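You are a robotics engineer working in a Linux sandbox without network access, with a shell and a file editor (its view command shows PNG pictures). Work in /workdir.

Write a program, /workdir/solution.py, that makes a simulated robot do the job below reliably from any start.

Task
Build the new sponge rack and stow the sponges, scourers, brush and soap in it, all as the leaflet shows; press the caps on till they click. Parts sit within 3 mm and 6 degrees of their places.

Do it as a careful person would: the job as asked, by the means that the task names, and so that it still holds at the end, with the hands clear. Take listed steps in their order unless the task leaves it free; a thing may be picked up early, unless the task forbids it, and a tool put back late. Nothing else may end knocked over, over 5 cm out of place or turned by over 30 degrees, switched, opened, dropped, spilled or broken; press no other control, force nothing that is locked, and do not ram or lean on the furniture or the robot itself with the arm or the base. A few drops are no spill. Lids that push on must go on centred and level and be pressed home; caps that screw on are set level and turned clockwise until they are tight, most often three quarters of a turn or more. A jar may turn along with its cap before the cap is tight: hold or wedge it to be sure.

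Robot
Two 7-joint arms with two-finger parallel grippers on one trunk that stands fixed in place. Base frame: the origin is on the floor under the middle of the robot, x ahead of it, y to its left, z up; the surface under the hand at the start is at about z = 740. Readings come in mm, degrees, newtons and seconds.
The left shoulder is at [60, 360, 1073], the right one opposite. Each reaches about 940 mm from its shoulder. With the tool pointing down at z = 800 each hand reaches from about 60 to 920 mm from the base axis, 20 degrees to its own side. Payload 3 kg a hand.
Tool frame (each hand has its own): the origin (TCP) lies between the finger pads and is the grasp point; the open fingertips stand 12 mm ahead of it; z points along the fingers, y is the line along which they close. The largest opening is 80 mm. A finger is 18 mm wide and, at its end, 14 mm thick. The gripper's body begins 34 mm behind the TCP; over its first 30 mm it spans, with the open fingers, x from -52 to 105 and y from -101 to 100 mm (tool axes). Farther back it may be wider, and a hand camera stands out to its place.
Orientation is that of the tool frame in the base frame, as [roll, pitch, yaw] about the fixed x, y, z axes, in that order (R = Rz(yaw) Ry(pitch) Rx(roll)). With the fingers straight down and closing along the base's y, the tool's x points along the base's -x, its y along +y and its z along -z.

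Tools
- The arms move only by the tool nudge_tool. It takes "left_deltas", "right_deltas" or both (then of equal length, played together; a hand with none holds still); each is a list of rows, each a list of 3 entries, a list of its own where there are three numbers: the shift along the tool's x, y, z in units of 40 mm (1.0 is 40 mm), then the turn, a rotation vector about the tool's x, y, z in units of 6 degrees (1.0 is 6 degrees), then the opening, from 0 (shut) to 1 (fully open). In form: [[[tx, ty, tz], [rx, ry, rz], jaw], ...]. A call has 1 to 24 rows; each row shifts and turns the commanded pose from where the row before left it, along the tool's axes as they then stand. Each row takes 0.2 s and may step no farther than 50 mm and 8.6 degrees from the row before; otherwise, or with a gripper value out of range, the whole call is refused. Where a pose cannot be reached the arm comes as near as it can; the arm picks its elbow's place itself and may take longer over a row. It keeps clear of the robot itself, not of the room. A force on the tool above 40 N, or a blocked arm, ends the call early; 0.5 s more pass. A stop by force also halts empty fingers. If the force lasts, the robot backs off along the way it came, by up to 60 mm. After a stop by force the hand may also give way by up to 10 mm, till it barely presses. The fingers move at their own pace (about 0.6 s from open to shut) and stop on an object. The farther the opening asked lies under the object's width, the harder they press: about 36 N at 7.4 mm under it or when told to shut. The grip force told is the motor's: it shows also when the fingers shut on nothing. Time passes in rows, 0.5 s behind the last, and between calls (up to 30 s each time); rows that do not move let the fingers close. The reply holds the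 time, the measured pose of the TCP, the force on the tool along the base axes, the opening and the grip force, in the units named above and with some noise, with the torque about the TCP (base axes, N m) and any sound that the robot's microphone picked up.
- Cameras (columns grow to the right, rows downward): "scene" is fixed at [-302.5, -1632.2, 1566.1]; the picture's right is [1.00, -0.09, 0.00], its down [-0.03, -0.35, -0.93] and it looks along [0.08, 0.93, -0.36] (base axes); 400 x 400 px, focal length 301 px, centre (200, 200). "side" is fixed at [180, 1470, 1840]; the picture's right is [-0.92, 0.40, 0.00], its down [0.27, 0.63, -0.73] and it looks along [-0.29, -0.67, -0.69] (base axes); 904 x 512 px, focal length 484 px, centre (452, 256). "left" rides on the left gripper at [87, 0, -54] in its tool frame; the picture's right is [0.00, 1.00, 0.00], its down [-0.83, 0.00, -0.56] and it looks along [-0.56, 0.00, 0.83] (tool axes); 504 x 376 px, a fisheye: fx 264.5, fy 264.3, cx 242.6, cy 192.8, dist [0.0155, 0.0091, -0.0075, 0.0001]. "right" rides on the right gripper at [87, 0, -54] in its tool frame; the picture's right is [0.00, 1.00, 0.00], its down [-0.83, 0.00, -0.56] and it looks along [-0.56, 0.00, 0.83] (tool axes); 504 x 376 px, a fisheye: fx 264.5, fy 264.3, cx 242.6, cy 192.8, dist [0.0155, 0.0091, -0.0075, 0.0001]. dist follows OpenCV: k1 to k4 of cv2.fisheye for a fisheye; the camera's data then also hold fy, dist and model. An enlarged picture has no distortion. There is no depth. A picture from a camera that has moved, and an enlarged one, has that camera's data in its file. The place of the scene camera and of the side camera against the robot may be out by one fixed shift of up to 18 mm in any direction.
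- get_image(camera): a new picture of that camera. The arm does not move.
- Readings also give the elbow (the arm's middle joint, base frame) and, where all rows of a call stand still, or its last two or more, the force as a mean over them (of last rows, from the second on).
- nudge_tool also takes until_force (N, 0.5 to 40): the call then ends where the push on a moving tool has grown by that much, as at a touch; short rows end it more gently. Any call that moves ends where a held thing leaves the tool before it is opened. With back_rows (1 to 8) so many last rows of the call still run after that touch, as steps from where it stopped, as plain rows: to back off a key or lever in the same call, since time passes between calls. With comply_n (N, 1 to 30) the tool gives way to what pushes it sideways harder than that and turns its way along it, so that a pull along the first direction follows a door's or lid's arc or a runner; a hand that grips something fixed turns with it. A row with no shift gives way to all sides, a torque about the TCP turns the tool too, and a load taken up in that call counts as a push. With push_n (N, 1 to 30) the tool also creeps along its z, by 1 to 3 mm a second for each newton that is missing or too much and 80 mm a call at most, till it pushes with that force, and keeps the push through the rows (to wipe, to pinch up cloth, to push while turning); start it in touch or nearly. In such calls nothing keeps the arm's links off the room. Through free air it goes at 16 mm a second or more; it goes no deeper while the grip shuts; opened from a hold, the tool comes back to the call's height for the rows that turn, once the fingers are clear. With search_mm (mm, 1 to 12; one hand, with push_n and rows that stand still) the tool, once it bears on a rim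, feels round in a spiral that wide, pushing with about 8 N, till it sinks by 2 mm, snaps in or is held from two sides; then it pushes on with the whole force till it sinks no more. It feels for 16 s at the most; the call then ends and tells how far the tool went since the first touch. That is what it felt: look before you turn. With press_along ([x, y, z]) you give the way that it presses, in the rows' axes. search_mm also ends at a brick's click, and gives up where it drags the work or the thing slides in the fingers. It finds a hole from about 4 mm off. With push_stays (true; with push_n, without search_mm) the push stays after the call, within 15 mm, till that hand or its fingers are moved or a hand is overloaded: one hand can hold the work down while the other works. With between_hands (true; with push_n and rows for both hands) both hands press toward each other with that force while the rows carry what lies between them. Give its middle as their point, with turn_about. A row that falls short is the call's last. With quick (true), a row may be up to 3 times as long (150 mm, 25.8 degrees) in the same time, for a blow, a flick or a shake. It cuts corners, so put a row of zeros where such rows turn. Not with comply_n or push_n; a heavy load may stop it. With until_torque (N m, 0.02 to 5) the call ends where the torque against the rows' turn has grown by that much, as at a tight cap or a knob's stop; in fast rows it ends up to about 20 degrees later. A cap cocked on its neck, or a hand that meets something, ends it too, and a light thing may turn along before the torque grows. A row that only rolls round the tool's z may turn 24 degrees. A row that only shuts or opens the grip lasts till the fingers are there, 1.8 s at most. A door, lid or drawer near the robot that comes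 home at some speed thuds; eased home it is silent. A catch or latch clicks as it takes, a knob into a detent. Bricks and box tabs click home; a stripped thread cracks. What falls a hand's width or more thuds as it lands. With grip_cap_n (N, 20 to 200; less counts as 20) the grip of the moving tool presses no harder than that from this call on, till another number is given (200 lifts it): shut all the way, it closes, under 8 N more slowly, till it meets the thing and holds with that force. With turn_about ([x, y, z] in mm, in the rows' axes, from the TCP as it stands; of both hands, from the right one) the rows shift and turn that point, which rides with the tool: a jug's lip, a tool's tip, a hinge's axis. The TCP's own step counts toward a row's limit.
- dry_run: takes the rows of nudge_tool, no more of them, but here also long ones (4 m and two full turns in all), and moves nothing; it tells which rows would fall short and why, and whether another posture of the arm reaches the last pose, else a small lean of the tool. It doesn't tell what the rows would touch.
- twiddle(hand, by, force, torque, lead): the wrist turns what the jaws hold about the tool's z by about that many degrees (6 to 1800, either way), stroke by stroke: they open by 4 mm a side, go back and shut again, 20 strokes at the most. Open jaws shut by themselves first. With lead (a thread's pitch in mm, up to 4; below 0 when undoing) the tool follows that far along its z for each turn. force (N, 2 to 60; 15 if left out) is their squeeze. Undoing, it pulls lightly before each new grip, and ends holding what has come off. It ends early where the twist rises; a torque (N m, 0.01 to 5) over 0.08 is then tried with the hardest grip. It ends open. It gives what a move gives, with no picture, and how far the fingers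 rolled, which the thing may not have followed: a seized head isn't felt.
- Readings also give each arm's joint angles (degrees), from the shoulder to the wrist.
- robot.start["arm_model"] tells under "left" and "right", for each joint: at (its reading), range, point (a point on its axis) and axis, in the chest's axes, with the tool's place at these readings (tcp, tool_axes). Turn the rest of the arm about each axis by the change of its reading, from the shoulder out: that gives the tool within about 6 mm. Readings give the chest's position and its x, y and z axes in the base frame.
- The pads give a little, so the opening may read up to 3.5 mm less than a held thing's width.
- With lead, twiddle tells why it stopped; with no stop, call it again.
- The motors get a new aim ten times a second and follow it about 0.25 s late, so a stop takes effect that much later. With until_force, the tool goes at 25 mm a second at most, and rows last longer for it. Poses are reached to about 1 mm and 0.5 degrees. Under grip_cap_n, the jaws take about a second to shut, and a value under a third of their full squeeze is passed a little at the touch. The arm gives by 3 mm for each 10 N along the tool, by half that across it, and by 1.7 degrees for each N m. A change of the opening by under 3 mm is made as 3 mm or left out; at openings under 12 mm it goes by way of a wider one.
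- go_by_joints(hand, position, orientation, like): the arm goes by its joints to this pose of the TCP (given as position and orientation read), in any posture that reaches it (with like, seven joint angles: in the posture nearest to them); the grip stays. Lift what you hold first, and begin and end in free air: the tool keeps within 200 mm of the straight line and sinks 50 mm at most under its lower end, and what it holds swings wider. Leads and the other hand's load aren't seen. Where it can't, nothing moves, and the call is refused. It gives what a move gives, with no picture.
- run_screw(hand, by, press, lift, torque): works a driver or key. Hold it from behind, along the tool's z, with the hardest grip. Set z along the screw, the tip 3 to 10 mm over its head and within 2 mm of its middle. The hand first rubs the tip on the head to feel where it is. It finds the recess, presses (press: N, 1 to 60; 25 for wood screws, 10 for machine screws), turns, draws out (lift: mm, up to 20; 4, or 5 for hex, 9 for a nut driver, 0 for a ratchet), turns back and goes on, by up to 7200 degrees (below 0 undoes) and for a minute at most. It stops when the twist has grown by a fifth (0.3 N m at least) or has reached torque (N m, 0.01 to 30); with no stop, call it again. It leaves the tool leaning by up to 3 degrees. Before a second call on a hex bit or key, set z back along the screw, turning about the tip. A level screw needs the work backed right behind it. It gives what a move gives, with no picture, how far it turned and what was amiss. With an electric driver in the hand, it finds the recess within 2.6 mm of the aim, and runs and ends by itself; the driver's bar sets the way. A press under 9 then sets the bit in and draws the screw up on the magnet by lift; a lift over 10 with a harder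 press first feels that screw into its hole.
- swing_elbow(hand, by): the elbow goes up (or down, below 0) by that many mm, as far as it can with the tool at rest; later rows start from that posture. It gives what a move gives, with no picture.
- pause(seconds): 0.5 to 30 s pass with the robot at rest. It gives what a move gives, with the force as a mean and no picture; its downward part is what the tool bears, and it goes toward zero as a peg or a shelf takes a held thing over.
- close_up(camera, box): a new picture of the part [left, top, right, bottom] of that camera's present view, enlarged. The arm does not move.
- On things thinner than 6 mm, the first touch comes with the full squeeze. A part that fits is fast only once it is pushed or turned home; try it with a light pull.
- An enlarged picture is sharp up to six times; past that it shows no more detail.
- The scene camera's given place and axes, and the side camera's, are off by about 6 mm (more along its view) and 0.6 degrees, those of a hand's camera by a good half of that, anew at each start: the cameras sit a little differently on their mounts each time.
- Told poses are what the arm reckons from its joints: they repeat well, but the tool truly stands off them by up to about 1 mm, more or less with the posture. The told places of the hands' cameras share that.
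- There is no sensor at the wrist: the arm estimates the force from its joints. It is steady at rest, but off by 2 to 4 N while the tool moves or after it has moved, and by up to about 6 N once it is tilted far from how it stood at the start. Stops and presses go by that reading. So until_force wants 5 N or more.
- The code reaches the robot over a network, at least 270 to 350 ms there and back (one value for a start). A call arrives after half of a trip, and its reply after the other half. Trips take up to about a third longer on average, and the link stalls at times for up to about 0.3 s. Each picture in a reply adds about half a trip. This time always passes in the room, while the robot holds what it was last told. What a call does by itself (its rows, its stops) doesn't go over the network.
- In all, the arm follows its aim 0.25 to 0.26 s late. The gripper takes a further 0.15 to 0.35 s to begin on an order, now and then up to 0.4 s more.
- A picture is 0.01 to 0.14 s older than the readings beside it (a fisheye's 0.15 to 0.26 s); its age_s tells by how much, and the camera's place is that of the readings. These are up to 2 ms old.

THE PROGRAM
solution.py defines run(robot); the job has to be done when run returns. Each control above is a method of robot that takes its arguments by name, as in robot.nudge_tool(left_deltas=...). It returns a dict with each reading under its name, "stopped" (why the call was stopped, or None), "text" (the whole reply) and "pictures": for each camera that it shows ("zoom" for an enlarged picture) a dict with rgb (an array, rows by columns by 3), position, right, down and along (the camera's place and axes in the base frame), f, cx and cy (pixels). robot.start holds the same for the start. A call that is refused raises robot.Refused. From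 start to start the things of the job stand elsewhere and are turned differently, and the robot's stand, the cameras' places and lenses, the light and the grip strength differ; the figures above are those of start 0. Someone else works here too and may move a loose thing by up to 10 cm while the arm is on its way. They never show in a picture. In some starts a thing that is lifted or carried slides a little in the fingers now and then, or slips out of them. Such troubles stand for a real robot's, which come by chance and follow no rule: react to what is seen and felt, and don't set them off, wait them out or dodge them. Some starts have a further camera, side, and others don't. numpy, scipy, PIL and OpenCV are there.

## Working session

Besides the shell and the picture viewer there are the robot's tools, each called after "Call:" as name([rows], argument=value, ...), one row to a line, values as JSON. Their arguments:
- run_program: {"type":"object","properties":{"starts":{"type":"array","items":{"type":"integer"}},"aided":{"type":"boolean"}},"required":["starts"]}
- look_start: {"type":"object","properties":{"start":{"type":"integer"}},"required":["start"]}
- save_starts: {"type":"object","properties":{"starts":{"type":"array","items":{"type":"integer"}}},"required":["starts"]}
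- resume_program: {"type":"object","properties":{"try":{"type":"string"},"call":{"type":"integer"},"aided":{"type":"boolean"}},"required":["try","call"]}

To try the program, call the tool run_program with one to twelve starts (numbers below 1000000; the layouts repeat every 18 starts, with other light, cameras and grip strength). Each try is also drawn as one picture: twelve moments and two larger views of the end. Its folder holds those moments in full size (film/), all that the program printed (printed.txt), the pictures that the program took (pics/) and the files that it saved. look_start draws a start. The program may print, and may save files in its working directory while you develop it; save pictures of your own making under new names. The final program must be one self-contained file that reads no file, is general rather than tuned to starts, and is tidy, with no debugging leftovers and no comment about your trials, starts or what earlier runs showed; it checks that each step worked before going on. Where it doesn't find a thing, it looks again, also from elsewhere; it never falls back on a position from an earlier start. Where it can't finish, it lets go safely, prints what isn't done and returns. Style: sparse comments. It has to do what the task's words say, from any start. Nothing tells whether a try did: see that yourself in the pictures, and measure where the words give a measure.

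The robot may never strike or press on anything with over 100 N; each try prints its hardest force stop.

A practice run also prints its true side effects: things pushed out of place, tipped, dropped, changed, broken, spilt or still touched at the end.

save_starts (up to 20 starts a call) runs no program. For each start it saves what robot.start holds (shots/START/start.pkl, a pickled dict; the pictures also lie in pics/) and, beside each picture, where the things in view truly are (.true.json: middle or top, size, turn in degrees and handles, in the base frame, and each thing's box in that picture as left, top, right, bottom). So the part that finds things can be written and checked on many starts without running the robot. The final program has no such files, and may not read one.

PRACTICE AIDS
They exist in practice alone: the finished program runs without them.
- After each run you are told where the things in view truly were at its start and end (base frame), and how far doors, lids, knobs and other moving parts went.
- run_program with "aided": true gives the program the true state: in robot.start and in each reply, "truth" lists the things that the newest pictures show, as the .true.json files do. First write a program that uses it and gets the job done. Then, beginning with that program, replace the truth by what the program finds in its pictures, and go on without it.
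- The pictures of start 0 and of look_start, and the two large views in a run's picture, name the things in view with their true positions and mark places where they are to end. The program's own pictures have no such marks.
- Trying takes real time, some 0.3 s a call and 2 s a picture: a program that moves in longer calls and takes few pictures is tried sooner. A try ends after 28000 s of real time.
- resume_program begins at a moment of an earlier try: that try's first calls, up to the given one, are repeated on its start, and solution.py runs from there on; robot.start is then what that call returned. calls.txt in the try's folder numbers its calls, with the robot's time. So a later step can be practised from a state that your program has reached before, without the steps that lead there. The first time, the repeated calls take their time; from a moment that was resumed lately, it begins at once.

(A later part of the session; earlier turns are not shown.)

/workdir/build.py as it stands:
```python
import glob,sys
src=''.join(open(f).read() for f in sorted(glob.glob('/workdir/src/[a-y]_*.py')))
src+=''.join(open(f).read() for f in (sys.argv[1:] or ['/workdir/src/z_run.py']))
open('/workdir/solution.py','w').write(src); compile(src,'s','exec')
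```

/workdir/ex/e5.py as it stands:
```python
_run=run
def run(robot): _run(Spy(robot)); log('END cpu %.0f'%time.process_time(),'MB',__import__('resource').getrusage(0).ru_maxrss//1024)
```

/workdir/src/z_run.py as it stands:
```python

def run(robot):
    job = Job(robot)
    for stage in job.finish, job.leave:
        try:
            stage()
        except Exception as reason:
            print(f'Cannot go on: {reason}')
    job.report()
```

Call:
run_program(starts=[36,37,38,40,43,45,46,48], aided=true)

```text
start 36: the program ran to its end; ended at 2827 s after 1194 calls; force stops 0; side effects: none; picture: runs/024_start36/film.png
truly, at the start (base frame, mm): rack base middle [569.0, 144.0, 753.0], turned -86.0 degrees; drip pan middle [357.0, 83.0, 758.0], turned 89.0 degrees; sponge basket middle [481.0, 395.0, 765.0], turned -3.0 degrees; brush basket middle [458.0, 589.0, 764.0], turned -164.0 degrees; short post middle [456.0, 195.0, 786.0], turned -90.0 degrees; tall post middle [456.0, 255.0, 804.0], turned -90.0 degrees; short post middle [456.0, 105.0, 786.0], turned -90.0 degrees; tall post middle [456.0, 45.0, 804.0], turned -90.0 degrees; yellow dish sponge middle [450.0, -100.0, 764.0], turned -87.0 degrees; green dish sponge middle [540.0, -220.0, 764.0], turned -92.0 degrees; red dish sponge middle [450.0, -220.0, 762.0], turned -88.0 degrees; blue dish sponge middle [540.0, -100.0, 761.0], turned -93.0 degrees; soap dispenser middle [688.0, -190.0, 791.0], turned 93.0 degrees; pot brush middle [326.0, -251.0, 773.0], turned 157.0 degrees; wire scourer middle [622.0, -66.0, 767.0], turned -147.0 degrees; wire scourer middle [715.0, -111.0, 757.0], turned -147.0 degrees
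truly, at the end (base frame, mm): rack base middle [569.0, 144.0, 753.0], turned -86.0 degrees; drip pan middle [569.0, 145.0, 755.0], turned -87.0 degrees; sponge basket middle [569.0, 144.0, 786.0], turned -86.0 degrees; brush basket middle [569.0, 144.0, 884.0], turned -86.0 degrees; short post middle [560.0, 278.0, 783.0], turned -86.0 degrees; tall post middle [560.0, 278.0, 855.0], turned -87.0 degrees; short post middle [578.0, 10.0, 783.0], turned -84.0 degrees; tall post middle [578.0, 10.0, 855.0], turned -87.0 degrees; yellow dish sponge middle [565.0, 201.0, 788.0], turned -86.0 degrees; green dish sponge middle [565.0, 202.0, 816.0], turned -86.0 degrees; red dish sponge middle [572.0, 86.0, 786.0], turned -87.0 degrees; blue dish sponge middle [572.0, 87.0, 809.0], turned -86.0 degrees; soap dispenser middle [563.0, 230.0, 923.0], turned -87.0 degrees; pot brush middle [567.0, 172.0, 900.0], turned 131.0 degrees; wire scourer middle [571.0, 115.0, 889.0], turned -126.0 degrees; wire scourer middle [575.0, 56.0, 889.0], turned -90.0 degrees
the left arm stands badly for carrying the drip pan; trying again
injected drop; trying again
injected drop; trying again
injected drop; trying again
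The rack is built and filled.

start 37: the program ran to its end; ended at 2782 s after 1174 calls; force stops 0; side effects: none; picture: runs/024_start37/film.png
truly, at the start (base frame, mm): rack base middle [525.0, 100.0, 753.0], turned -90.0 degrees; drip pan middle [331.0, 99.0, 758.0], turned -90.0 degrees; sponge basket middle [446.0, 371.0, 765.0], turned 7.0 degrees; brush basket middle [422.0, 541.0, 765.0], turned 169.0 degrees; short post middle [405.0, 143.0, 786.0], turned -90.0 degrees; tall post middle [406.0, 203.0, 804.0], turned -90.0 degrees; short post middle [405.0, 53.0, 786.0], turned -90.0 degrees; tall post middle [405.0, -7.0, 804.0], turned -90.0 degrees; yellow dish sponge middle [400.0, -150.0, 764.0], turned -87.0 degrees; green dish sponge middle [490.0, -270.0, 764.0], turned -92.0 degrees; red dish sponge middle [410.0, -316.0, 762.0], turned -101.0 degrees; blue dish sponge middle [490.0, -150.0, 761.0], turned -93.0 degrees; soap dispenser middle [639.0, -189.0, 791.0], turned 172.0 degrees; pot brush middle [276.0, -269.0, 773.0], turned -90.0 degrees; wire scourer middle [607.0, -122.0, 767.0], turned -176.0 degrees; wire scourer middle [674.0, -278.0, 757.0], turned -97.0 degrees
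truly, at the end (base frame, mm): rack base middle [525.0, 100.0, 753.0], turned -90.0 degrees; drip pan middle [526.0, 100.0, 755.0], turned -90.0 degrees; sponge basket middle [525.0, 100.0, 786.0], turned 90.0 degrees; brush basket middle [422.0, 541.0, 765.0], turned 169.0 degrees; short post middle [525.0, 234.0, 783.0], turned -88.0 degrees; tall post middle [525.0, 234.0, 855.0], turned -90.0 degrees; short post middle [525.0, -34.0, 783.0], turned -89.0 degrees; tall post middle [628.0, -9.0, 772.0], turned -69.0 degrees; yellow dish sponge middle [525.0, 157.0, 788.0], turned -89.0 degrees; green dish sponge middle [525.0, 157.0, 816.0], turned -90.0 degrees; red dish sponge middle [524.0, 41.0, 786.0], turned -90.0 degrees; blue dish sponge middle [525.0, 42.0, 809.0], turned -90.0 degrees; soap dispenser middle [639.0, -189.0, 791.0], turned 172.0 degrees; pot brush middle [276.0, -269.0, 773.0], turned -90.0 degrees; wire scourer middle [607.0, -122.0, 767.0], turned -176.0 degrees; wire scourer middle [674.0, -278.0, 757.0], turned -97.0 degrees
the left arm stands badly for carrying the drip pan; trying again
injected drop; trying again
no hand can bring the tall post to its place; trying again
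no hand can bring the tall post to its place; trying again
the fingers have no proper hold of the tall post; trying again
the fingers have no proper hold of the tall post; trying again
the tall post is no longer where it was; trying again
the fingers have no proper hold of the tall post; trying again
the fingers have no proper hold of the tall post; trying again
the tall post is no longer where it was; trying again
the fingers have no proper hold of the tall post; trying again
the tall post is no longer where it was; trying again
the fingers have no proper hold of the tall post; trying again
Cannot go on: the tall post will not go into its place
Not done: the short post sits off its place; the sponge basket sits off its place; the yellow sponge sits off its place; the red sponge sits off its place; the green sponge sits off its place; the blue sponge sits off its place; the tall post is not in the rack; the brush basket is not in the rack; the cap is not in the rack; the cap is not in the rack; the scourer is not in the rack; the scourer is not in the rack; the brush is not in the rack; the soap is not in the rack

start 38: the program ran to its end; ended at 2705 s after 1176 calls; force stops 0; side effects: none; picture: runs/024_start38/film.png
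truly, at the start (base frame, mm): rack base middle [576.0, 143.0, 753.0], turned -92.0 degrees; drip pan middle [382.0, 150.0, 758.0], turned -90.0 degrees; sponge basket middle [479.0, 429.0, 765.0], turned 167.0 degrees; brush basket middle [507.0, 592.0, 764.0], turned 2.0 degrees; short post middle [456.0, 195.0, 786.0], turned -90.0 degrees; tall post middle [456.0, 255.0, 804.0], turned -90.0 degrees; short post middle [456.0, 105.0, 786.0], turned -90.0 degrees; tall post middle [456.0, 45.0, 804.0], turned -90.0 degrees; yellow dish sponge middle [450.0, -100.0, 764.0], turned -87.0 degrees; green dish sponge middle [518.0, -205.0, 764.0], turned 33.0 degrees; red dish sponge middle [347.0, -153.0, 762.0], turned -172.0 degrees; blue dish sponge middle [540.0, -100.0, 761.0], turned -93.0 degrees; soap dispenser middle [705.0, -202.0, 791.0], turned -19.0 degrees; pot brush middle [323.0, -266.0, 773.0], turned 117.0 degrees; wire scourer middle [636.0, -84.0, 767.0], turned 89.0 degrees; wire scourer middle [625.0, -234.0, 767.0], turned 125.0 degrees
truly, at the end (base frame, mm): rack base middle [576.0, 143.0, 753.0], turned -92.0 degrees; drip pan middle [576.0, 143.0, 755.0], turned 88.0 degrees; sponge basket middle [576.0, 142.0, 786.0], turned 88.0 degrees; brush basket middle [577.0, 142.0, 884.0], turned 88.0 degrees; short post middle [582.0, 276.0, 783.0], turned -90.0 degrees; tall post middle [582.0, 276.0, 855.0], turned -94.0 degrees; short post middle [571.0, 9.0, 783.0], turned -89.0 degrees; tall post middle [571.0, 9.0, 855.0], turned -94.0 degrees; yellow dish sponge middle [579.0, 199.0, 788.0], turned -93.0 degrees; green dish sponge middle [578.0, 201.0, 816.0], turned 88.0 degrees; red dish sponge middle [574.0, 84.0, 786.0], turned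 -92.0 degrees; blue dish sponge middle [575.0, 84.0, 809.0], turned -92.0 degrees; soap dispenser middle [581.0, 229.0, 923.0], turned -93.0 degrees; pot brush middle [579.0, 171.0, 900.0], turned 86.0 degrees; wire scourer middle [576.0, 112.0, 889.0], turned 86.0 degrees; wire scourer middle [573.0, 55.0, 889.0], turned 146.0 degrees
injected drop; trying again
injected drop; trying again
injected drop; trying again
The rack is built and filled.

start 40: the program ran to its end; ended at 3371 s after 1155 calls; force stops 0; side effects: none; picture: runs/024_start40/film.png
truly, at the start (base frame, mm): rack base middle [573.0, 90.0, 753.0], turned -89.0 degrees; drip pan middle [352.0, 171.0, 758.0], turned -80.0 degrees; sponge basket middle [495.0, 354.0, 765.0], turned 3.0 degrees; brush basket middle [513.0, 541.0, 765.0], turned -1.0 degrees; short post middle [457.0, 154.0, 786.0], turned -87.0 degrees; tall post middle [454.0, 214.0, 804.0], turned -87.0 degrees; short post middle [462.0, 64.0, 786.0], turned -87.0 degrees; tall post middle [466.0, 4.0, 804.0], turned -87.0 degrees; yellow dish sponge middle [450.0, -150.0, 764.0], turned -87.0 degrees; green dish sponge middle [560.0, -307.0, 764.0], turned -27.0 degrees; red dish sponge middle [450.0, -270.0, 762.0], turned -88.0 degrees; blue dish sponge middle [669.0, -351.0, 759.0], turned -78.0 degrees; soap dispenser middle [618.0, -210.0, 801.0], turned 156.0 degrees; pot brush middle [368.0, -197.0, 778.0], turned 89.0 degrees; wire scourer middle [627.0, -125.0, 767.0], turned -90.0 degrees; wire scourer middle [718.0, -208.0, 757.0], turned -20.0 degrees
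truly, at the end (base frame, mm): rack base middle [573.0, 90.0, 753.0], turned -89.0 degrees; drip pan middle [572.0, 90.0, 755.0], turned -89.0 degrees; sponge basket middle [573.0, 90.0, 786.0], turned 91.0 degrees; brush basket middle [573.0, 90.0, 884.0], turned -89.0 degrees; short post middle [570.0, 224.0, 783.0], turned -75.0 degrees; tall post middle [570.0, 224.0, 855.0], turned -87.0 degrees; short post middle [575.0, -44.0, 783.0], turned -82.0 degrees; tall post middle [575.0, -44.0, 855.0], turned -83.0 degrees; yellow dish sponge middle [572.0, 146.0, 788.0], turned -88.0 degrees; green dish sponge middle [572.0, 147.0, 816.0], turned -89.0 degrees; red dish sponge middle [574.0, 31.0, 786.0], turned -89.0 degrees; blue dish sponge middle [574.0, 30.0, 809.0], turned -89.0 degrees; soap dispenser middle [618.0, -210.0, 801.0], turned 156.0 degrees; pot brush middle [368.0, -197.0, 778.0], turned 89.0 degrees; wire scourer middle [627.0, -125.0, 767.0], turned -90.0 degrees; wire scourer middle [718.0, -208.0, 757.0], turned -20.0 degrees
the left arm stands badly for carrying the drip pan; trying again
injected drop; trying again
injected drop; trying again
the red sponge is no longer where it was; trying again
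no hand can bring the cap to its place; trying again
no hand can bring the cap to its place; trying again
no hand can bring the cap to its place; trying again
no hand can bring the cap to its place; trying again
no hand can bring the cap to its place; trying again
no hand can bring the cap to its place; trying again
no hand can bring the cap to its place; trying again
no hand can bring the cap to its place; trying again
no hand can bring the cap to its place; trying again
no hand can bring the cap to its place; trying again
no hand can bring the cap to its place; trying again
Cannot go on: the cap will not go into its place
Not done: the cap is not in the rack; the cap is not in the rack; the scourer is not in the rack; the scourer is not in the rack; the brush is not in the rack; the soap is not in the rack

start 43: the program ran to its end; ended at 3087 s after 1379 calls; force stops 1, the hardest at 40 N; side effects: none; picture: runs/024_start43/film.png
truly, at the start (base frame, mm): rack base middle [575.0, 150.0, 753.0], turned -90.0 degrees; drip pan middle [373.0, 137.0, 758.0], turned -89.0 degrees; sponge basket middle [501.0, 374.0, 765.0], turned -2.0 degrees; brush basket middle [513.0, 595.0, 764.0], turned -39.0 degrees; short post middle [446.0, 183.0, 786.0], turned -89.0 degrees; tall post middle [445.0, 243.0, 804.0], turned -89.0 degrees; short post middle [447.0, 93.0, 786.0], turned -89.0 degrees; tall post middle [448.0, 33.0, 804.0], turned -89.0 degrees; yellow dish sponge middle [450.0, -100.0, 764.0], turned -87.0 degrees; green dish sponge middle [553.0, -305.0, 762.0], turned 84.0 degrees; red dish sponge middle [450.0, -220.0, 762.0], turned -88.0 degrees; blue dish sponge middle [554.0, -153.0, 761.0], turned 90.0 degrees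; soap dispenser middle [698.0, -139.0, 791.0], turned -139.0 degrees; pot brush middle [358.0, -218.0, 778.0], turned 101.0 degrees; wire scourer middle [718.0, -253.0, 757.0], turned 133.0 degrees; wire scourer middle [627.0, -160.0, 767.0], turned -90.0 degrees
truly, at the end (base frame, mm): rack base middle [574.0, 150.0, 753.0], turned -90.0 degrees; drip pan middle [574.0, 148.0, 755.0], turned -90.0 degrees; sponge basket middle [574.0, 149.0, 786.0], turned -90.0 degrees; brush basket middle [575.0, 150.0, 884.0], turned -90.0 degrees; short post middle [575.0, 284.0, 783.0], turned -90.0 degrees; tall post middle [575.0, 284.0, 855.0], turned -88.0 degrees; short post middle [575.0, 16.0, 783.0], turned -88.0 degrees; tall post middle [575.0, 16.0, 855.0], turned -90.0 degrees; yellow dish sponge middle [575.0, 206.0, 788.0], turned -90.0 degrees; green dish sponge middle [574.0, 207.0, 816.0], turned 90.0 degrees; red dish sponge middle [575.0, 92.0, 786.0], turned -91.0 degrees; blue dish sponge middle [575.0, 93.0, 809.0], turned 89.0 degrees; soap dispenser middle [575.0, 237.0, 923.0], turned -90.0 degrees; pot brush middle [575.0, 180.0, 900.0], turned 100.0 degrees; wire scourer middle [574.0, 63.0, 889.0], turned 156.0 degrees; wire scourer middle [575.0, 120.0, 889.0], turned -73.0 degrees
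injected drop; trying again
the yellow sponge is no longer where it was; trying again
injected drop; trying again
injected drop; trying again
Not done: the short post sits off its place

start 45: the program ran to its end; ended at 2801 s after 1251 calls; force stops 0; side effects: none; picture: runs/024_start45/film.png
truly, at the start (base frame, mm): rack base middle [511.0, 213.0, 753.0], turned -90.0 degrees; drip pan middle [331.0, 215.0, 758.0], turned -91.0 degrees; sponge basket middle [453.0, 472.0, 765.0], turned -1.0 degrees; brush basket middle [455.0, 596.0, 765.0], turned -1.0 degrees; short post middle [405.0, 259.0, 786.0], turned -91.0 degrees; tall post middle [405.0, 319.0, 804.0], turned -91.0 degrees; short post middle [404.0, 169.0, 786.0], turned -91.0 degrees; tall post middle [404.0, 109.0, 804.0], turned -91.0 degrees; yellow dish sponge middle [400.0, -50.0, 764.0], turned -87.0 degrees; green dish sponge middle [490.0, -170.0, 764.0], turned -92.0 degrees; red dish sponge middle [400.0, -170.0, 762.0], turned -88.0 degrees; blue dish sponge middle [490.0, -50.0, 761.0], turned -93.0 degrees; soap dispenser middle [651.0, -113.0, 791.0], turned -149.0 degrees; pot brush middle [327.0, -144.0, 778.0], turned -124.0 degrees; wire scourer middle [669.0, -203.0, 757.0], turned -103.0 degrees; wire scourer middle [577.0, -110.0, 767.0], turned -90.0 degrees
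truly, at the end (base frame, mm): rack base middle [511.0, 213.0, 753.0], turned -90.0 degrees; drip pan middle [512.0, 212.0, 755.0], turned -90.0 degrees; sponge basket middle [511.0, 213.0, 786.0], turned -90.0 degrees; brush basket middle [511.0, 214.0, 884.0], turned -90.0 degrees; short post middle [511.0, 347.0, 783.0], turned -91.0 degrees; tall post middle [511.0, 347.0, 855.0], turned -93.0 degrees; short post middle [512.0, 79.0, 783.0], turned -91.0 degrees; tall post middle [512.0, 79.0, 855.0], turned -92.0 degrees; yellow dish sponge middle [511.0, 270.0, 788.0], turned -90.0 degrees; green dish sponge middle [511.0, 271.0, 816.0], turned -90.0 degrees; red dish sponge middle [511.0, 155.0, 786.0], turned -90.0 degrees; blue dish sponge middle [511.0, 154.0, 809.0], turned -90.0 degrees; soap dispenser middle [511.0, 300.0, 923.0], turned -88.0 degrees; pot brush middle [511.0, 241.0, 900.0], turned -126.0 degrees; wire scourer middle [512.0, 127.0, 889.0], turned -91.0 degrees; wire scourer middle [511.0, 185.0, 889.0], turned -47.0 degrees
injected drop; trying again
injected drop; trying again
injected drop; trying again
The rack is built and filled.

start 46: the program ran to its end; ended at 2905 s after 1234 calls; force stops 1, the hardest at 40 N; side effects: none; picture: runs/024_start46/film.png
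truly, at the start (base frame, mm): rack base middle [512.0, 246.0, 753.0], turned -91.0 degrees; drip pan middle [311.0, 224.0, 758.0], turned -95.0 degrees; sponge basket middle [439.0, 490.0, 765.0], turned -2.0 degrees; brush basket middle [440.0, 648.0, 765.0], turned -6.0 degrees; short post middle [406.0, 295.0, 786.0], turned -90.0 degrees; tall post middle [406.0, 355.0, 804.0], turned -90.0 degrees; short post middle [406.0, 205.0, 786.0], turned -90.0 degrees; tall post middle [406.0, 145.0, 804.0], turned -90.0 degrees; yellow dish sponge middle [400.0, 0.0, 764.0], turned -87.0 degrees; green dish sponge middle [490.0, -120.0, 764.0], turned -92.0 degrees; red dish sponge middle [400.0, -120.0, 762.0], turned -88.0 degrees; blue dish sponge middle [490.0, 0.0, 761.0], turned -93.0 degrees; soap dispenser middle [577.0, -150.0, 801.0], turned -90.0 degrees; pot brush middle [300.0, -211.0, 773.0], turned -126.0 degrees; wire scourer middle [650.0, -2.0, 757.0], turned 173.0 degrees; wire scourer middle [631.0, -81.0, 761.0], turned -165.0 degrees
truly, at the end (base frame, mm): rack base middle [512.0, 246.0, 753.0], turned -91.0 degrees; drip pan middle [513.0, 247.0, 755.0], turned 89.0 degrees; sponge basket middle [512.0, 247.0, 786.0], turned 89.0 degrees; brush basket middle [512.0, 246.0, 884.0], turned -91.0 degrees; short post middle [515.0, 380.0, 783.0], turned -89.0 degrees; tall post middle [515.0, 380.0, 855.0], turned -92.0 degrees; short post middle [508.0, 112.0, 783.0], turned -89.0 degrees; tall post middle [508.0, 112.0, 855.0], turned -93.0 degrees; yellow dish sponge middle [513.0, 304.0, 788.0], turned -92.0 degrees; green dish sponge middle [513.0, 302.0, 816.0], turned -91.0 degrees; red dish sponge middle [510.0, 188.0, 786.0],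 turned -92.0 degrees; blue dish sponge middle [510.0, 188.0, 809.0], turned -92.0 degrees; soap dispenser middle [516.0, 333.0, 923.0], turned -91.0 degrees; pot brush middle [513.0, 274.0, 900.0], turned -41.0 degrees; wire scourer middle [511.0, 216.0, 889.0], turned -121.0 degrees; wire scourer middle [511.0, 159.0, 889.0], turned -91.0 degrees
injected drop; trying again
injected drop; trying again
injected drop; trying again
The rack is built and filled.

start 48: the program ran to its end; ended at 2187 s after 911 calls; force stops 0; side effects: none; picture: runs/024_start48/film.png
truly, at the start (base frame, mm): rack base middle [506.0, 303.0, 753.0], turned -90.0 degrees; drip pan middle [332.0, 300.0, 758.0], turned -90.0 degrees; sponge basket middle [439.0, 553.0, 765.0], turned -6.0 degrees; brush basket middle [421.0, 718.0, 765.0], turned 173.0 degrees; short post middle [406.0, 345.0, 786.0], turned -90.0 degrees; tall post middle [406.0, 405.0, 804.0], turned -90.0 degrees; short post middle [406.0, 255.0, 786.0], turned -90.0 degrees; tall post middle [406.0, 195.0, 804.0], turned -90.0 degrees; yellow dish sponge middle [315.0, -116.0, 764.0], turned -178.0 degrees; green dish sponge middle [490.0, -70.0, 764.0], turned -92.0 degrees; red dish sponge middle [400.0, -70.0, 762.0], turned -88.0 degrees; blue dish sponge middle [490.0, 50.0, 761.0], turned -93.0 degrees; soap dispenser middle [595.0, 100.0, 801.0], turned 16.0 degrees; pot brush middle [277.0, -30.0, 773.0], turned 121.0 degrees; wire scourer middle [658.0, 2.0, 757.0], turned 48.0 degrees; wire scourer middle [635.0, -89.0, 761.0], turned -121.0 degrees
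truly, at the end (base frame, mm): rack base middle [506.0, 303.0, 753.0], turned -90.0 degrees; drip pan middle [506.0, 303.0, 755.0], turned -90.0 degrees; sponge basket middle [439.0, 558.0, 765.0], turned -8.0 degrees; brush basket middle [421.0, 718.0, 765.0], turned 173.0 degrees; short post middle [491.0, 369.0, 765.0], turned -92.0 degrees; tall post middle [406.0, 405.0, 804.0], turned -90.0 degrees; short post middle [406.0, 255.0, 786.0], turned -90.0 degrees; tall post middle [406.0, 195.0, 804.0], turned -90.0 degrees; yellow dish sponge middle [315.0, -116.0, 764.0], turned -178.0 degrees; green dish sponge middle [490.0, -70.0, 764.0], turned -92.0 degrees; red dish sponge middle [400.0, -70.0, 762.0], turned -88.0 degrees; blue dish sponge middle [490.0, 50.0, 761.0], turned -93.0 degrees; soap dispenser middle [595.0, 100.0, 801.0], turned 16.0 degrees; pot brush middle [277.0, -30.0, 773.0], turned 121.0 degrees; wire scourer middle [658.0, 2.0, 757.0], turned 48.0 degrees; wire scourer middle [635.0, -89.0, 761.0], turned -121.0 degrees
injected drop; trying again
the short post is no longer where it was; trying again
the short post is no longer where it was; trying again
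the short post is no longer where it was; trying again
the short post is no longer where it was; trying again
the short post is not between the fingers; trying again
the fingers have no proper hold of the short post; trying again
the fingers do not get down to the short post; trying again
the fingers do not get down to the short post; trying again
the fingers have no proper hold of the short post; trying again
the fingers have no proper hold of the short post; trying again
no hand can bring the short post to its place; trying again
Cannot go on: the short post will not go into its place
Not done: the short post is not in the rack; the short post is not in the rack; the sponge basket is not in the rack; the yellow sponge is not in the rack; the red sponge is not in the rack; the green sponge is not in the rack; the blue sponge is not in the rack; the tall post is not in the rack; the tall post is not in the rack; the brush basket is not in the rack; the cap is not in the rack; the cap is not in the rack; the scourer is not in the rack; the scourer is not in the rack; the brush is not in the rack; the soap is not in the rack
```

```bash
cd /workdir && ls && wc -l src/*.py && python build.py ex/log.py src/z_run.py ex/e5.py && cat lg.sh && ./lg.sh 024_start40 'TROUB|MISS|SEARCH|SLID|DETOUR|INJECT|cand' 200 | tail -60
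```

```text
M0L.npy
base_x.py
build.py
dev.py
err.py
ex
gd.py
ge.py
ge2.py
ge3.py
lg.sh
mc.py
mcv.py
mem.log
mont.py
moves.py
p.py
p2.py
pics
rect.py
res.py
runs
sh.py
shares.py
shots
sim.py
sits.py
slides.py
solution.py
src
src_old
start0
sub.py
t1.py
t10.py
t11.py
t12.py
t13.py
t14.py
t15.py
t16.py
t17.py
t18.py
t2.py
t20.py
t21.py
t22.py
t23.py
t24.py
t25.py
t26.py
t27.py
t3.py
t4.py
t5.py
t6.py
t7.py
t8.py
t9.py
tr.py
v
  109 src/a_geom.py
  392 src/b_vision.py
  170 src/c_parts.py
  280 src/d_arm.py
  371 src/e_scene.py
  261 src/f_job.py
  370 src/g_job.py
    9 src/z_run.py
 1962 total
#!/bin/bash
# lg.sh RUN [pattern]
f=$(ls -d /workdir/runs/$1 | tail -1)/log.txt
sed -E 's/^\[([0-9]*) [0-9]*s\] */\1 /; s/np\.float64//g; s/, /,/g; s/\.0([],])/\1/g' $f | grep -E "${2:-.}" | cut -c1-${3:-170}
0 INJECT plan ['short post','yellow sponge','soap']
79 cand base [[572.3,91,738.2,-89,0],[573.2,53.8,737,-88.9,0],[571.7,128.3,737.4,-88.9,0]] 17s
79 cand leaflet [[688,108.1,738.8,-90.1,0],[685.2,160.8,742.3,-90.1,0],[684.5,26.4,742.3,-90.1,0]] 11s
100 cand sponge basket [[495.3,354.5,750.5,3.2,0.1],[513.2,541.4,750.6,-1.2,0.1],[533.1,356.7,749.4,3.2,0.1]] 9s
104 cand brush basket [[513,541.3,751.1,-1.2,0.1],[561.5,540.5,750.5,178.8,0]] 10s
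108 cand yellow sponge [[449.9,-150.9,750.9,92.3,4.7],[464.6,-133.8,749.5,1.8,3.9],[432,-135.1,749.7,3.1,3.6]] 3s
116 cand green sponge [[558.5,-307.7,750.5,153.2,1.8],[564.7,-329.3,751.8,62.8,3.2],[536.9,-314.9,752.4,64.3,2.2]] 2s
120 cand red sponge [[448.3,-270.2,751.9,91.3,2.7],[432.3,-254.5,751.5,2.5,1.3],[464.5,-254,751.2,0.8,3.2]] 2s
124 cand blue sponge [[668,-349.9,746.9,102.9,11.4],[646.3,-336.9,752.2,10.1,9],[687,-361.6,744.8,11.9,11.2]] 2s
130 cand brush [[366.3,-197.5,750.2,2,0.7]] 4s
134 cand soap [[617.1,-210.7,751,155.9,0.3],[327,-180.7,764.4,179.6,88.2],[327.5,1.8,764.6,-0.3,88.2]] 9s
138 cand cap [[372.8,-354,743.3,-2,0.8],[317.3,-90.6,742.2,-2.9,12.7]] 7s
144 cand cap [[317.3,-90.6,742.2,-2.9,12.7]] 6s
148 cand scourer [[626.5,-125.8,747.2,0,0],[714.9,-208.7,741.7,0,0]] 2s
153 cand scourer [[714.9,-208.7,741.7,0,0]] 2s
157 cand drip pan [[351.5,171,748.6,100.1,4.3]] 8s
166 cand tall post [[465.1,4.9,748.4,-2,0.6],[453.4,213.2,749.2,0.7,0.4],[461.7,61.7,746.2,0.1,2.6]] 10s
170 cand tall post [[453.4,213.2,749.2,0.7,0.4],[461.7,61.8,746.3,-0,2.6],[456,154.3,744.4,0.4,1.2]] 11s
174 cand short post [[456.6,154.9,748.3,-1.9,0.9],[461.8,63.6,748.1,-4.6,0.2],[462.4,52.5,747.3,-0.5,4.7]] 10s
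180 cand short post [[461.8,63.6,748.1,-4.6,0.2],[462.4,52.5,747.3,-0.5,4.7]] 8s
211 TROUBLE in pick the left arm stands badly for carrying the drip pan
286 INJECT drop short post [456.2,153.7,793.2,-2.4,0.3]
288 TROUBLE in advance injected drop
290 SEARCH short post
302 cand short post [[457.4,154.9,748.7,-0,0.5],[463.5,69.4,749.1,0.4,8.6],[450.1,205.4,746.8,-0.2,1.7]] 1s
478 INJECT drop yellow sponge [510.3,-53.8,865.1,92,0.1]
480 TROUBLE in advance injected drop
481 SEARCH yellow sponge
493 cand yellow sponge [[506.2,-43.6,749.1,108.4,1.5],[515.8,-23.7,748.6,18.1,6.5]] 0s
530 grip SLID yellow sponge [0.97] best 0.97 [-0.1,2.2,-2.2] [1,0,-0] f132
567 TROUBLE in pick the red sponge is no longer where it was
583 SEARCH red sponge
595 cand red sponge [[502.9,-186,749,92.5,2.4],[486.3,-203.7,748.9,3.2,3],[486.3,-168.7,746.3,2.8,3.5]] 0s
676 MISS green sponge [0.3,-5.5] 0.1 0.7
711 MISS green sponge [-0.1,2.4] 0.2 0.8
783 grip SLID blue sponge [0.69] best 0.69 [-0.1,0.2,-4.6] [5.7,0.1,-0] f215
794 MISS blue sponge [0.6,-1.4] 0.1 0.9
1006 grip SLID cap [0.84] best 0.84 [0.2,-0.2,-3.2] [-0.3,-0.9,-0] f272
1021 SEARCH cap
1038 cand cap [] 0s
1038 cand cap [[537.5,219.9,746.5,0.1,2.9],[566.1,73.6,757.4,-30.4,90.1],[546.4,218.6,785.6,119.4,87.7]] 1s
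1042 MISS cap [-31.8,-4.4] 170.5 180.0
1052 TROUBLE in advance no hand can bring the cap to its place
1063 TROUBLE in advance no hand can bring the cap to its place
1073 TROUBLE in advance no hand can bring the cap to its place
1083 TROUBLE in advance no hand can bring the cap to its place
1094 TROUBLE in advance no hand can bring the cap to its place
1104 TROUBLE in advance no hand can bring the cap to its place
1114 TROUBLE in advance no hand can bring the cap to its place
1124 TROUBLE in advance no hand can bring the cap to its place
1134 TROUBLE in advance no hand can bring the cap to its place
1144 TROUBLE in advance no hand can bring the cap to its place
1154 TROUBLE in advance no hand can bring the cap to its place
1154 TROUBLE in finish the cap will not go into its place
```

```bash
cd /workdir && cat src/g_job.py
```

```text
# ---------------------------------------------------------------- the job

@dataclass
class Hold:
    """A thing in a hand: where it came from, and what the gripper read on taking it."""
    thing: Thing
    way: Way
    origin: np.ndarray
    width: float
    squeeze: float


class Job(Scene):
    def __init__(self, robot):
        super().__init__(robot)
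        self.steps = leaflet_steps(self.base)
        self.slots = sum(self.steps, [])
        self.hold = None
        self.clicked = set()
        self.clearings = 6

    def options(self, things, slot, arm):
        """How to get on with the slot, best first, as (thing to move, its way or None, whether that ends in the slot)."""
        goals = alike(slot.kind, slot.allowance @ slot.goal)
        planners = {thing: Planner(self, thing, arm) for thing in things}
        for thing in things:
            yield thing, planners[thing].way(goals, slot.depth), True
        for thing in things:
            yield thing, planners[thing].detour(goals, slot.depth), False
        for thing in things:
            near = [t for t in self.loose() if t is not thing and t.kind not in POSTS
                    and min(norm((t.centre - at)[:2]) for at in (thing.centre, goals[0][:3, 3])) < NEAR + t.kind.size]
            near.sort(key=lambda t: norm(t.centre - thing.centre) - 2 * t.centre[2])
            stuck = not planners[thing].can_pick()
            for hindrances in [[t] for t in near] + [near]:
                if hindrances is near:
                    yield thing, planners[thing].shove(goals, slot.depth), False
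                planner = Planner(self, thing, arm, self.space(thing, *hindrances))
                if planner.can_pick() if stuck else planner.way(goals, slot.depth):
                    for other in hindrances:
                        yield other, Planner(self, other, arm).aside(thing.centre, goals[0][:3, 3]), False
        for thing in things:
            planner = Planner(self, thing, arm, daring=2.0)
            yield thing, planner.way(goals, slot.depth), True
            yield thing, planner.detour(goals, slot.depth), False

    def plan(self, things, slot, arm):
        for thing, way, final in self.options(things, slot, arm):
            if way:
                way.final = final
                return thing, way
        return None, None

    def prepare(self, things, slot):
        """Chooses what to move and how, by fresh measurements. Gives the thing, its way and close views of it."""
        self.glance(things[0].centre, slot.goal[:3, 3])
        arm, views = self.active, {}
        while True:
            thing, way = self.plan(things, slot, arm)
            if thing in views:
                return thing, way, views[thing]
            thing = thing or next((t for t in things if t not in views), None)
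            if not thing:
                raise Trouble(f'no hand can bring the {slot.kind.name} to its place')
            arm = way.arm if way else self.nearest(thing.centre)
            for parent in () if views else slot.parents:
                self.locate(parent.thing, arm)
            views[thing] = self.locate(thing, arm)

    def confirm(self, thing, views, reach):
        pose, share = self.refine(thing, views, reach)
        if share < thing.kind.good * 0.6:
            raise Trouble(f'the {thing.kind.name} is no longer where it was')
        thing.pose = pose

    def descend(self, arm, goal, opening):
        """Comes to the goal from above all loose things, feeling its way down."""
        high = overhead(goal)
        if self.space().room(high, arm.width) < 10:
            arm.grip(opening)
        self.travel(arm, high)
        arm.grip(opening)
        if not arm.feel(goal, 8, 5) and gap(arm.pose, goal)[0] > 5:
            arm.go(high)
            raise Trouble(f'the {arm.side} hand met something on its way down')

    def pick(self, thing, way, views):
        arm, kind = way.arm, thing.kind
        above = np.clip(34 - apply(inverse(way.grip), kind.hull)[:, 2].min(), LIFT, 70)
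        thing.attempts.append((arm, thing.pose @ way.grip))
        self.use(arm)
        self.descend(arm, backed(thing.pose @ way.grip, above), way.opening)
        if not Planner(self, thing, arm).carries(way, thing.pose @ way.grip, way.goal @ way.grip, arm.joints):
            raise Trouble(f'the {arm.side} arm stands badly for carrying the {kind.name}')
        view = arm.look(thing.outline())
        self.confirm(thing, [view], 2.0)
        self.confirm(thing, views + [view], 3.0)
        tool = thing.pose @ way.grip
        arm.go(backed(tool, above))
        arm.feel(tool, stride=4)
        if gap(arm.pose, tool)[0] > (2.5 if arm.reply['stopped'] else 3.5):
            raise Trouble(f'the fingers do not get down to the {kind.name}')
        pose, share = fit(kind.shape, thing.pose, [arm.look(thing.outline())], shift(*thing.centre),
                          [1.5, 1.5, 0.3, 0, 0, 1], 5, max(kind.rough, 0.8), 0.2)
        off = apply(inverse(arm.pose) @ pose @ way.grip, 3 * Z) - 3 * Z
        if share < kind.good * 0.4 or norm(off) > 4:
            raise Trouble(f'the {kind.name} is not between the fingers')
        shut = way.width - (19 if kind.soft else 12)
        arm.grip(shut, 20)
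        if not max(way.width - (28 if kind.soft else 4), 1) < arm.width < way.width + 3 or arm.squeeze < 1:
            arm.grip(way.opening)
            raise Trouble(f'the fingers have no proper hold of the {kind.name}')
        way.grip = way.grip @ shift(-off[0], 0, -off[2])
        self.hold, thing.placed = Hold(thing, way, arm.pose @ inverse(way.grip), arm.width, arm.squeeze), False
        lifted = raised(arm.aim, LIFT)
        arm.follow([raised(arm.aim, 4)], 2)
        arm.grip(shut, 20 if kind.soft else 200)
        arm.go(lifted, stride=8)

    def shove(self, thing, way):
        arm = way.arm
        self.use(arm)
        self.descend(arm, thing.pose @ way.grip, 0)
        arm.feel(way.goal @ way.grip, 10, 4)
        thing.pose = shift(*(arm.pose - thing.pose @ way.grip)[:2, 3]) @ thing.pose
        arm.go(raised(arm.aim, 50), stride=8)
        arm.grip(OPEN)

    def holding(self):
        arm = self.hold.way.arm
        return arm.width > 0.5 * self.hold.width and arm.squeeze > 0.25 * self.hold.squeeze

    def check_grip(self, touched=False):
        """Looks how the thing hangs in the hand: it may have slid down, or swung in the fingers."""
        thing, way = self.hold.thing, self.hold.way
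        arm, kind = way.arm, thing.kind
        if not self.holding():
            raise Trouble(f'the {kind.name} has slipped out')
        thing.pose = before = arm.pose @ inverse(way.grip)
        view = arm.look(thing.outline(), 20)
        shape = kind.shape.squeezed(way.grip[:3, 1], arm.width / way.width) if kind.soft else kind.shape
        centre = arm.pose @ swing(Z, unit(arm.pose[2, :3] * [1, 0, 1]))

        def tried(drop, lean, sliding, swinging):
            guess = about(centre, shift(z=-drop) @ turn(Y, lean)) @ before
            spread = [kind.soft, 0.3, sliding, 0.5, swinging, 0.5]
            pose, share = fit(shape, guess, [view], centre, spread, 2.5, max(kind.rough, 0.6), 0.15)
            return share * (1 - 0.006 * drop) / (1.15 if drop or lean else 1), pose

        drops = np.arange(0, np.clip(thing.outline()[:, 2].max() - arm.pose[2, 3] + 6, 4, 30), 3)
        swung, post = kind.turn_for(3), kind in POSTS    # a post's lean hardly shows, and only a touch causes one
        found = [tried(drop, 0, 1, 0 if post else swung / 3) for drop in drops]
        if post and touched:
            found += [tried(0, k * swung / 2, 0, 1) for k in range(-4, 5)]
        elif swung and not post and (touched or max(share for share, _ in found) < kind.good):
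            found += [tried(drop, k * swung, 1, swung / 2) for drop in drops[:3] for k in (-2, -1, 1, 2)]
        share, pose = max(found, key=lambda option: option[0])
        if share < 0.15:
            raise Trouble(f'the {kind.name} does not hang in the hand as it should')
        if norm(apply(pose, kind.hull) - apply(before, kind.hull)).max() > 1.5 + 2 * kind.rough:
            thing.pose, way.grip = pose, inverse(pose) @ arm.pose

    def carry(self, arm, goal, space, load):
        """Takes a load to the goal, low over the table for as much of the way as is clear."""
        level = frame(arm.aim[:3, :3], [*goal[:2, 3], arm.aim[2, 3]])
        low = list(itertools.takewhile(lambda pose: space.room(pose, arm.width, load) > 20, sweep(arm.aim, level, arm.shoulder)))
        joints = space.trace(arm, arm.joints, low) if low and goal[2, 3] > level[2, 3] + 40 else None
        route = joints is not None and space.route(arm, low[-1], joints, goal, arm.width, load)
        if route:
            arm.go(*low, *route[0])
        else:
            self.travel(arm, goal, space, load)

    def place(self, thing, way):
        arm, kind, depth = way.arm, thing.kind, way.depth
        space = self.space(thing)
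        self.check_grip()
        self.carry(arm, raised(way.goal @ way.grip, depth + HOVER), space, (kind, way.grip))
        arm.heard = ''
        for aside in np.zeros(3), *ring(1.3 if depth else 2, 0, 4)[:4]:
            self.check_grip(aside.any())
            tool = shift(*aside) @ way.goal @ way.grip
            if space.room(tool, way.parting) < -3:
                raise Trouble(f'the {kind.name} has slid too far in the fingers')
            arm.go(raised(tool, depth + HOVER - 5))
            if self.lower(arm, tool, depth) or not self.holding():
                thing.pose = arm.pose @ inverse(way.grip)
                return self.release(arm, way.parting)
            arm.go(raised(tool, depth + HOVER), stride=8)
        raise Trouble(f'the {kind.name} does not go down into its place')

    def lower(self, arm, tool, depth):
        """Feels the held thing down into place, past light touches; tells whether it got there."""
        if arm.feel(raised(tool, depth + 6), stride=4):
            goal = arm.aim @ inverse(arm.pose) @ raised(tool, -2 if depth else -0.5)
            for force in (8, 12, 12) if depth else (7,):
                before = arm.pose[2, 3]
                if arm.feel(goal, force, 2.5) or (arm.pose - tool)[2, 3] < 3 or arm.pose[2, 3] > before - 1:
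                    break
        return (arm.pose - tool)[2, 3] < np.clip(depth - 8, 4.5, 10) and arm.width < self.hold.width + 2

    def release(self, arm, opening):
        arm.grip(opening)
        self.hold = None
        arm.feel(backed(arm.aim, 20), 10, 5)
        arm.go(backed(arm.aim, 45))
        arm.grip(OPEN)

    def press(self, cap):
        """Presses a cap home with the shut fingertips, until it clicks."""
        top = apply(cap.pose, (0, 0, CAP.high[2] + 12))
        space = self.space(cap)
        tools = [(arm, tool_down(top, yaw)) for arm in (self.active, self.other(self.active)) for yaw in range(-180, 180, 15)]
        tools.sort(key=lambda option: gap(option[0].aim, option[1])[1] + 500 * (option[0] is not self.active))
        arm, tool = next(((arm, tool) for arm, tool in tools if space.room(tool, 0) > 8
                          and space.route(arm, arm.aim, arm.joints, raised(tool, 30), OPEN)
                          and arm.posture(raised(tool, -25)) is not None), (None, None))
        if not arm:
            raise Trouble('no hand can press the cap')
        self.use(arm)
        self.travel(arm, raised(tool, 30))
        arm.grip(0)
        arm.heard = ''
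        arm.go(raised(tool, 6), stride=8)
        for force in 18, 28, 35:
            arm.feel(raised(tool, -28), force, 1.5)
            arm.go(raised(tool, 6), stride=8)
            if clicks(arm.heard):
                self.clicked.add(cap)
                break
        arm.go(raised(tool, 45))
        arm.grip(OPEN)

    def put_back(self):
        """Sets the held thing down where it came from, or else where the hand is."""
        thing, way = self.hold.thing, self.hold.way
        with suppress(Trouble):
            self.travel(way.arm, raised(self.hold.origin @ way.grip, LIFT), self.space(thing), (thing.kind, way.grip))
        lowest = apply(way.arm.pose @ inverse(way.grip), thing.kind.hull)[:, 2].min()
        way.arm.feel(raised(way.arm.aim, max(TABLE, apply(self.hold.origin, thing.kind.hull)[:, 2].min()) - lowest), stride=3)
        thing.pose = way.arm.pose @ inverse(way.grip)
        self.release(way.arm, way.opening)

    def recover(self):
        """After a mishap: brings back what the hand holds, or finds what fell, and gets the hand clear."""
        hold, arm = self.hold, self.active
        if hold and self.holding():
            return self.put_back()
        if hold:
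            self.hold, hold.thing.pose = None, arm.pose @ inverse(hold.way.grip)
            self.doubt()
        if self.space().room(arm.aim, OPEN) < 10:
            if arm.squeeze > 1 and arm.width > 1:
                arm.grip(arm.width + 8)
            arm.go(backed(arm.aim, 45), stride=8)
        if arm.jaw < OPEN:
            arm.grip(OPEN)
        if hold:
            self.search(hold.thing)

    def doubt(self):
        """Has the things looked at again that lie on top in the rack."""
        placed = [slot for slot in self.slots if slot.done]
        for slot in placed:
            above = [other.thing for other in placed if other.height > slot.height]
            spots = [slot.thing.centre * [1, 1, 0] + thing.centre * Z for thing in above]
            slot.done = any(thing.holds(spot) or slot.thing.holds(thing.centre * [1, 1, 0] + slot.thing.centre * Z)
                            for thing, spot in zip(above, spots))

    def sits(self, slot, leeway=3.0):
        aside, high, turned = miss(slot.kind, slot.thing.pose, slot.goal)
        slack = max(leeway / 3, 0.85)
        return norm(aside) < leeway and high < (5 if slot.kind.soft else 3.8) * slack and turned < 6 * slack

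    def make_room(self):
        """Moves a thing away that the finished rack would keep the hands from; tells whether there was one."""
        rack = apply(self.base.pose, box(np.arange(-145, 146, 5), np.linspace(-48, 48, 13), np.arange(30, 181, 10)))
        for thing in self.loose():
            if thing.kind not in POSTS and norm(rack - thing.centre).min() < 130 and not thing.kind.airy:
                space = Space([self.space(*self.loose()).points, rack])
                if not Planner(self, thing, self.active, space, -1.5).can_pick():
                    views = self.locate(thing)
                    way = Planner(self, thing, self.active).aside(*apply(self.base.pose, box((-PITCH, 0, PITCH), (0,), (0,))))
                    if way:
                        self.pick(thing, way, views)
                        self.place(thing, way)
                        return True
        return False

    def advance(self, slot):
        """Takes a step nearer to having the slot filled, or finds that it is."""
        if slot.thing and slot.thing.placed:
            self.locate(slot.thing, self.active)
            if self.sits(slot, max(LEEWAYS[min(slot.placings, 6)], 2.6 * bool(slot.depth))) or slot.thing in self.clicked:
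                slot.thing.placed = True
                if slot.kind is CAP and slot.thing not in self.clicked:
                    self.press(slot.thing)
                slot.done, slot.placings = True, max(slot.placings, 4)
                return
            aside = miss(slot.kind, slot.thing.pose, slot.goal)[0]
            slot.allowance = shift(*-0.35 * aside * (norm(aside) < 6 and not slot.depth))
        slot.tries += 1
        things = [slot.thing] if slot.thing else [t for t in self.stock if t.kind is slot.kind and all(s.thing is not t for s in self.slots)]
        for thing in things:
            if thing.pose is None:
                self.search(thing)
        things.sort(key=lambda t: t.centre[1] * np.sign(self.base.centre[1] - slot.goal[1, 3]) * (-1) ** (slot.tries // 3))
        thing, way, views = self.prepare(things, slot)
        if not way.width:
            return self.shove(thing, way)
        self.pick(thing, way, views)
        if thing in things:
            slot.thing = thing
        self.place(thing, way)
        thing.placed, thing.attempts = way.final, []
        slot.placings += way.final
        if way.final and clicks(way.arm.heard):
            self.clicked.add(thing)

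    def finish(self):
        for attempt in range(3):
            try:
                self.take_stock()
                break
            except Trouble as trouble:
                if attempt == 2:
                    raise
                print(f'{trouble}; looking again')
                self.rearrange(self.active, self.active.aim)
        self.work()
        self.doubt()
        self.work()

    def leave(self):
        """Puts down what a hand still holds and takes both hands away."""
        with suppress(Trouble):
            self.recover()
        for arm in sorted(self.arms, key=lambda arm: arm is not self.active):
            self.park(arm)

    def report(self):
        faults = [f'the {slot.kind.name} is not in the rack' if not slot.done else
                  'a cap has not clicked' if slot.kind is CAP and slot.thing not in self.clicked else
                  None if self.sits(slot) else f'the {slot.kind.name} sits off its place' for slot in self.slots]
        print('Not done: ' + '; '.join(filter(None, faults)) if any(faults) else 'The rack is built and filled.')

    def work(self):
        """Goes through the leaflet's steps; a slot that gives trouble waits for the others of its step."""
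        mishaps = dict.fromkeys(self.slots, 0)
        while not all(slot.done for slot in self.slots):
            step = next(step for step in self.steps if not all(slot.done for slot in step))
            slot = min((slot for slot in step if not slot.done), key=lambda slot: (not slot.thing, mishaps[slot]))
            if slot.tries + mishaps[slot] > 22:
                raise Trouble(f'the {slot.kind.name} will not go into its place')
            try:
                self.recover()
                if step is self.steps[1] and self.clearings:
                    self.clearings -= 1
                    self.clearings *= self.make_room()
                else:
                    self.advance(slot)
            except Trouble as trouble:
                print(f'{trouble}; trying again')
                mishaps[slot] += 1


def clicks(sounds):
    return 'snap' in sounds or 'click' in sounds
```

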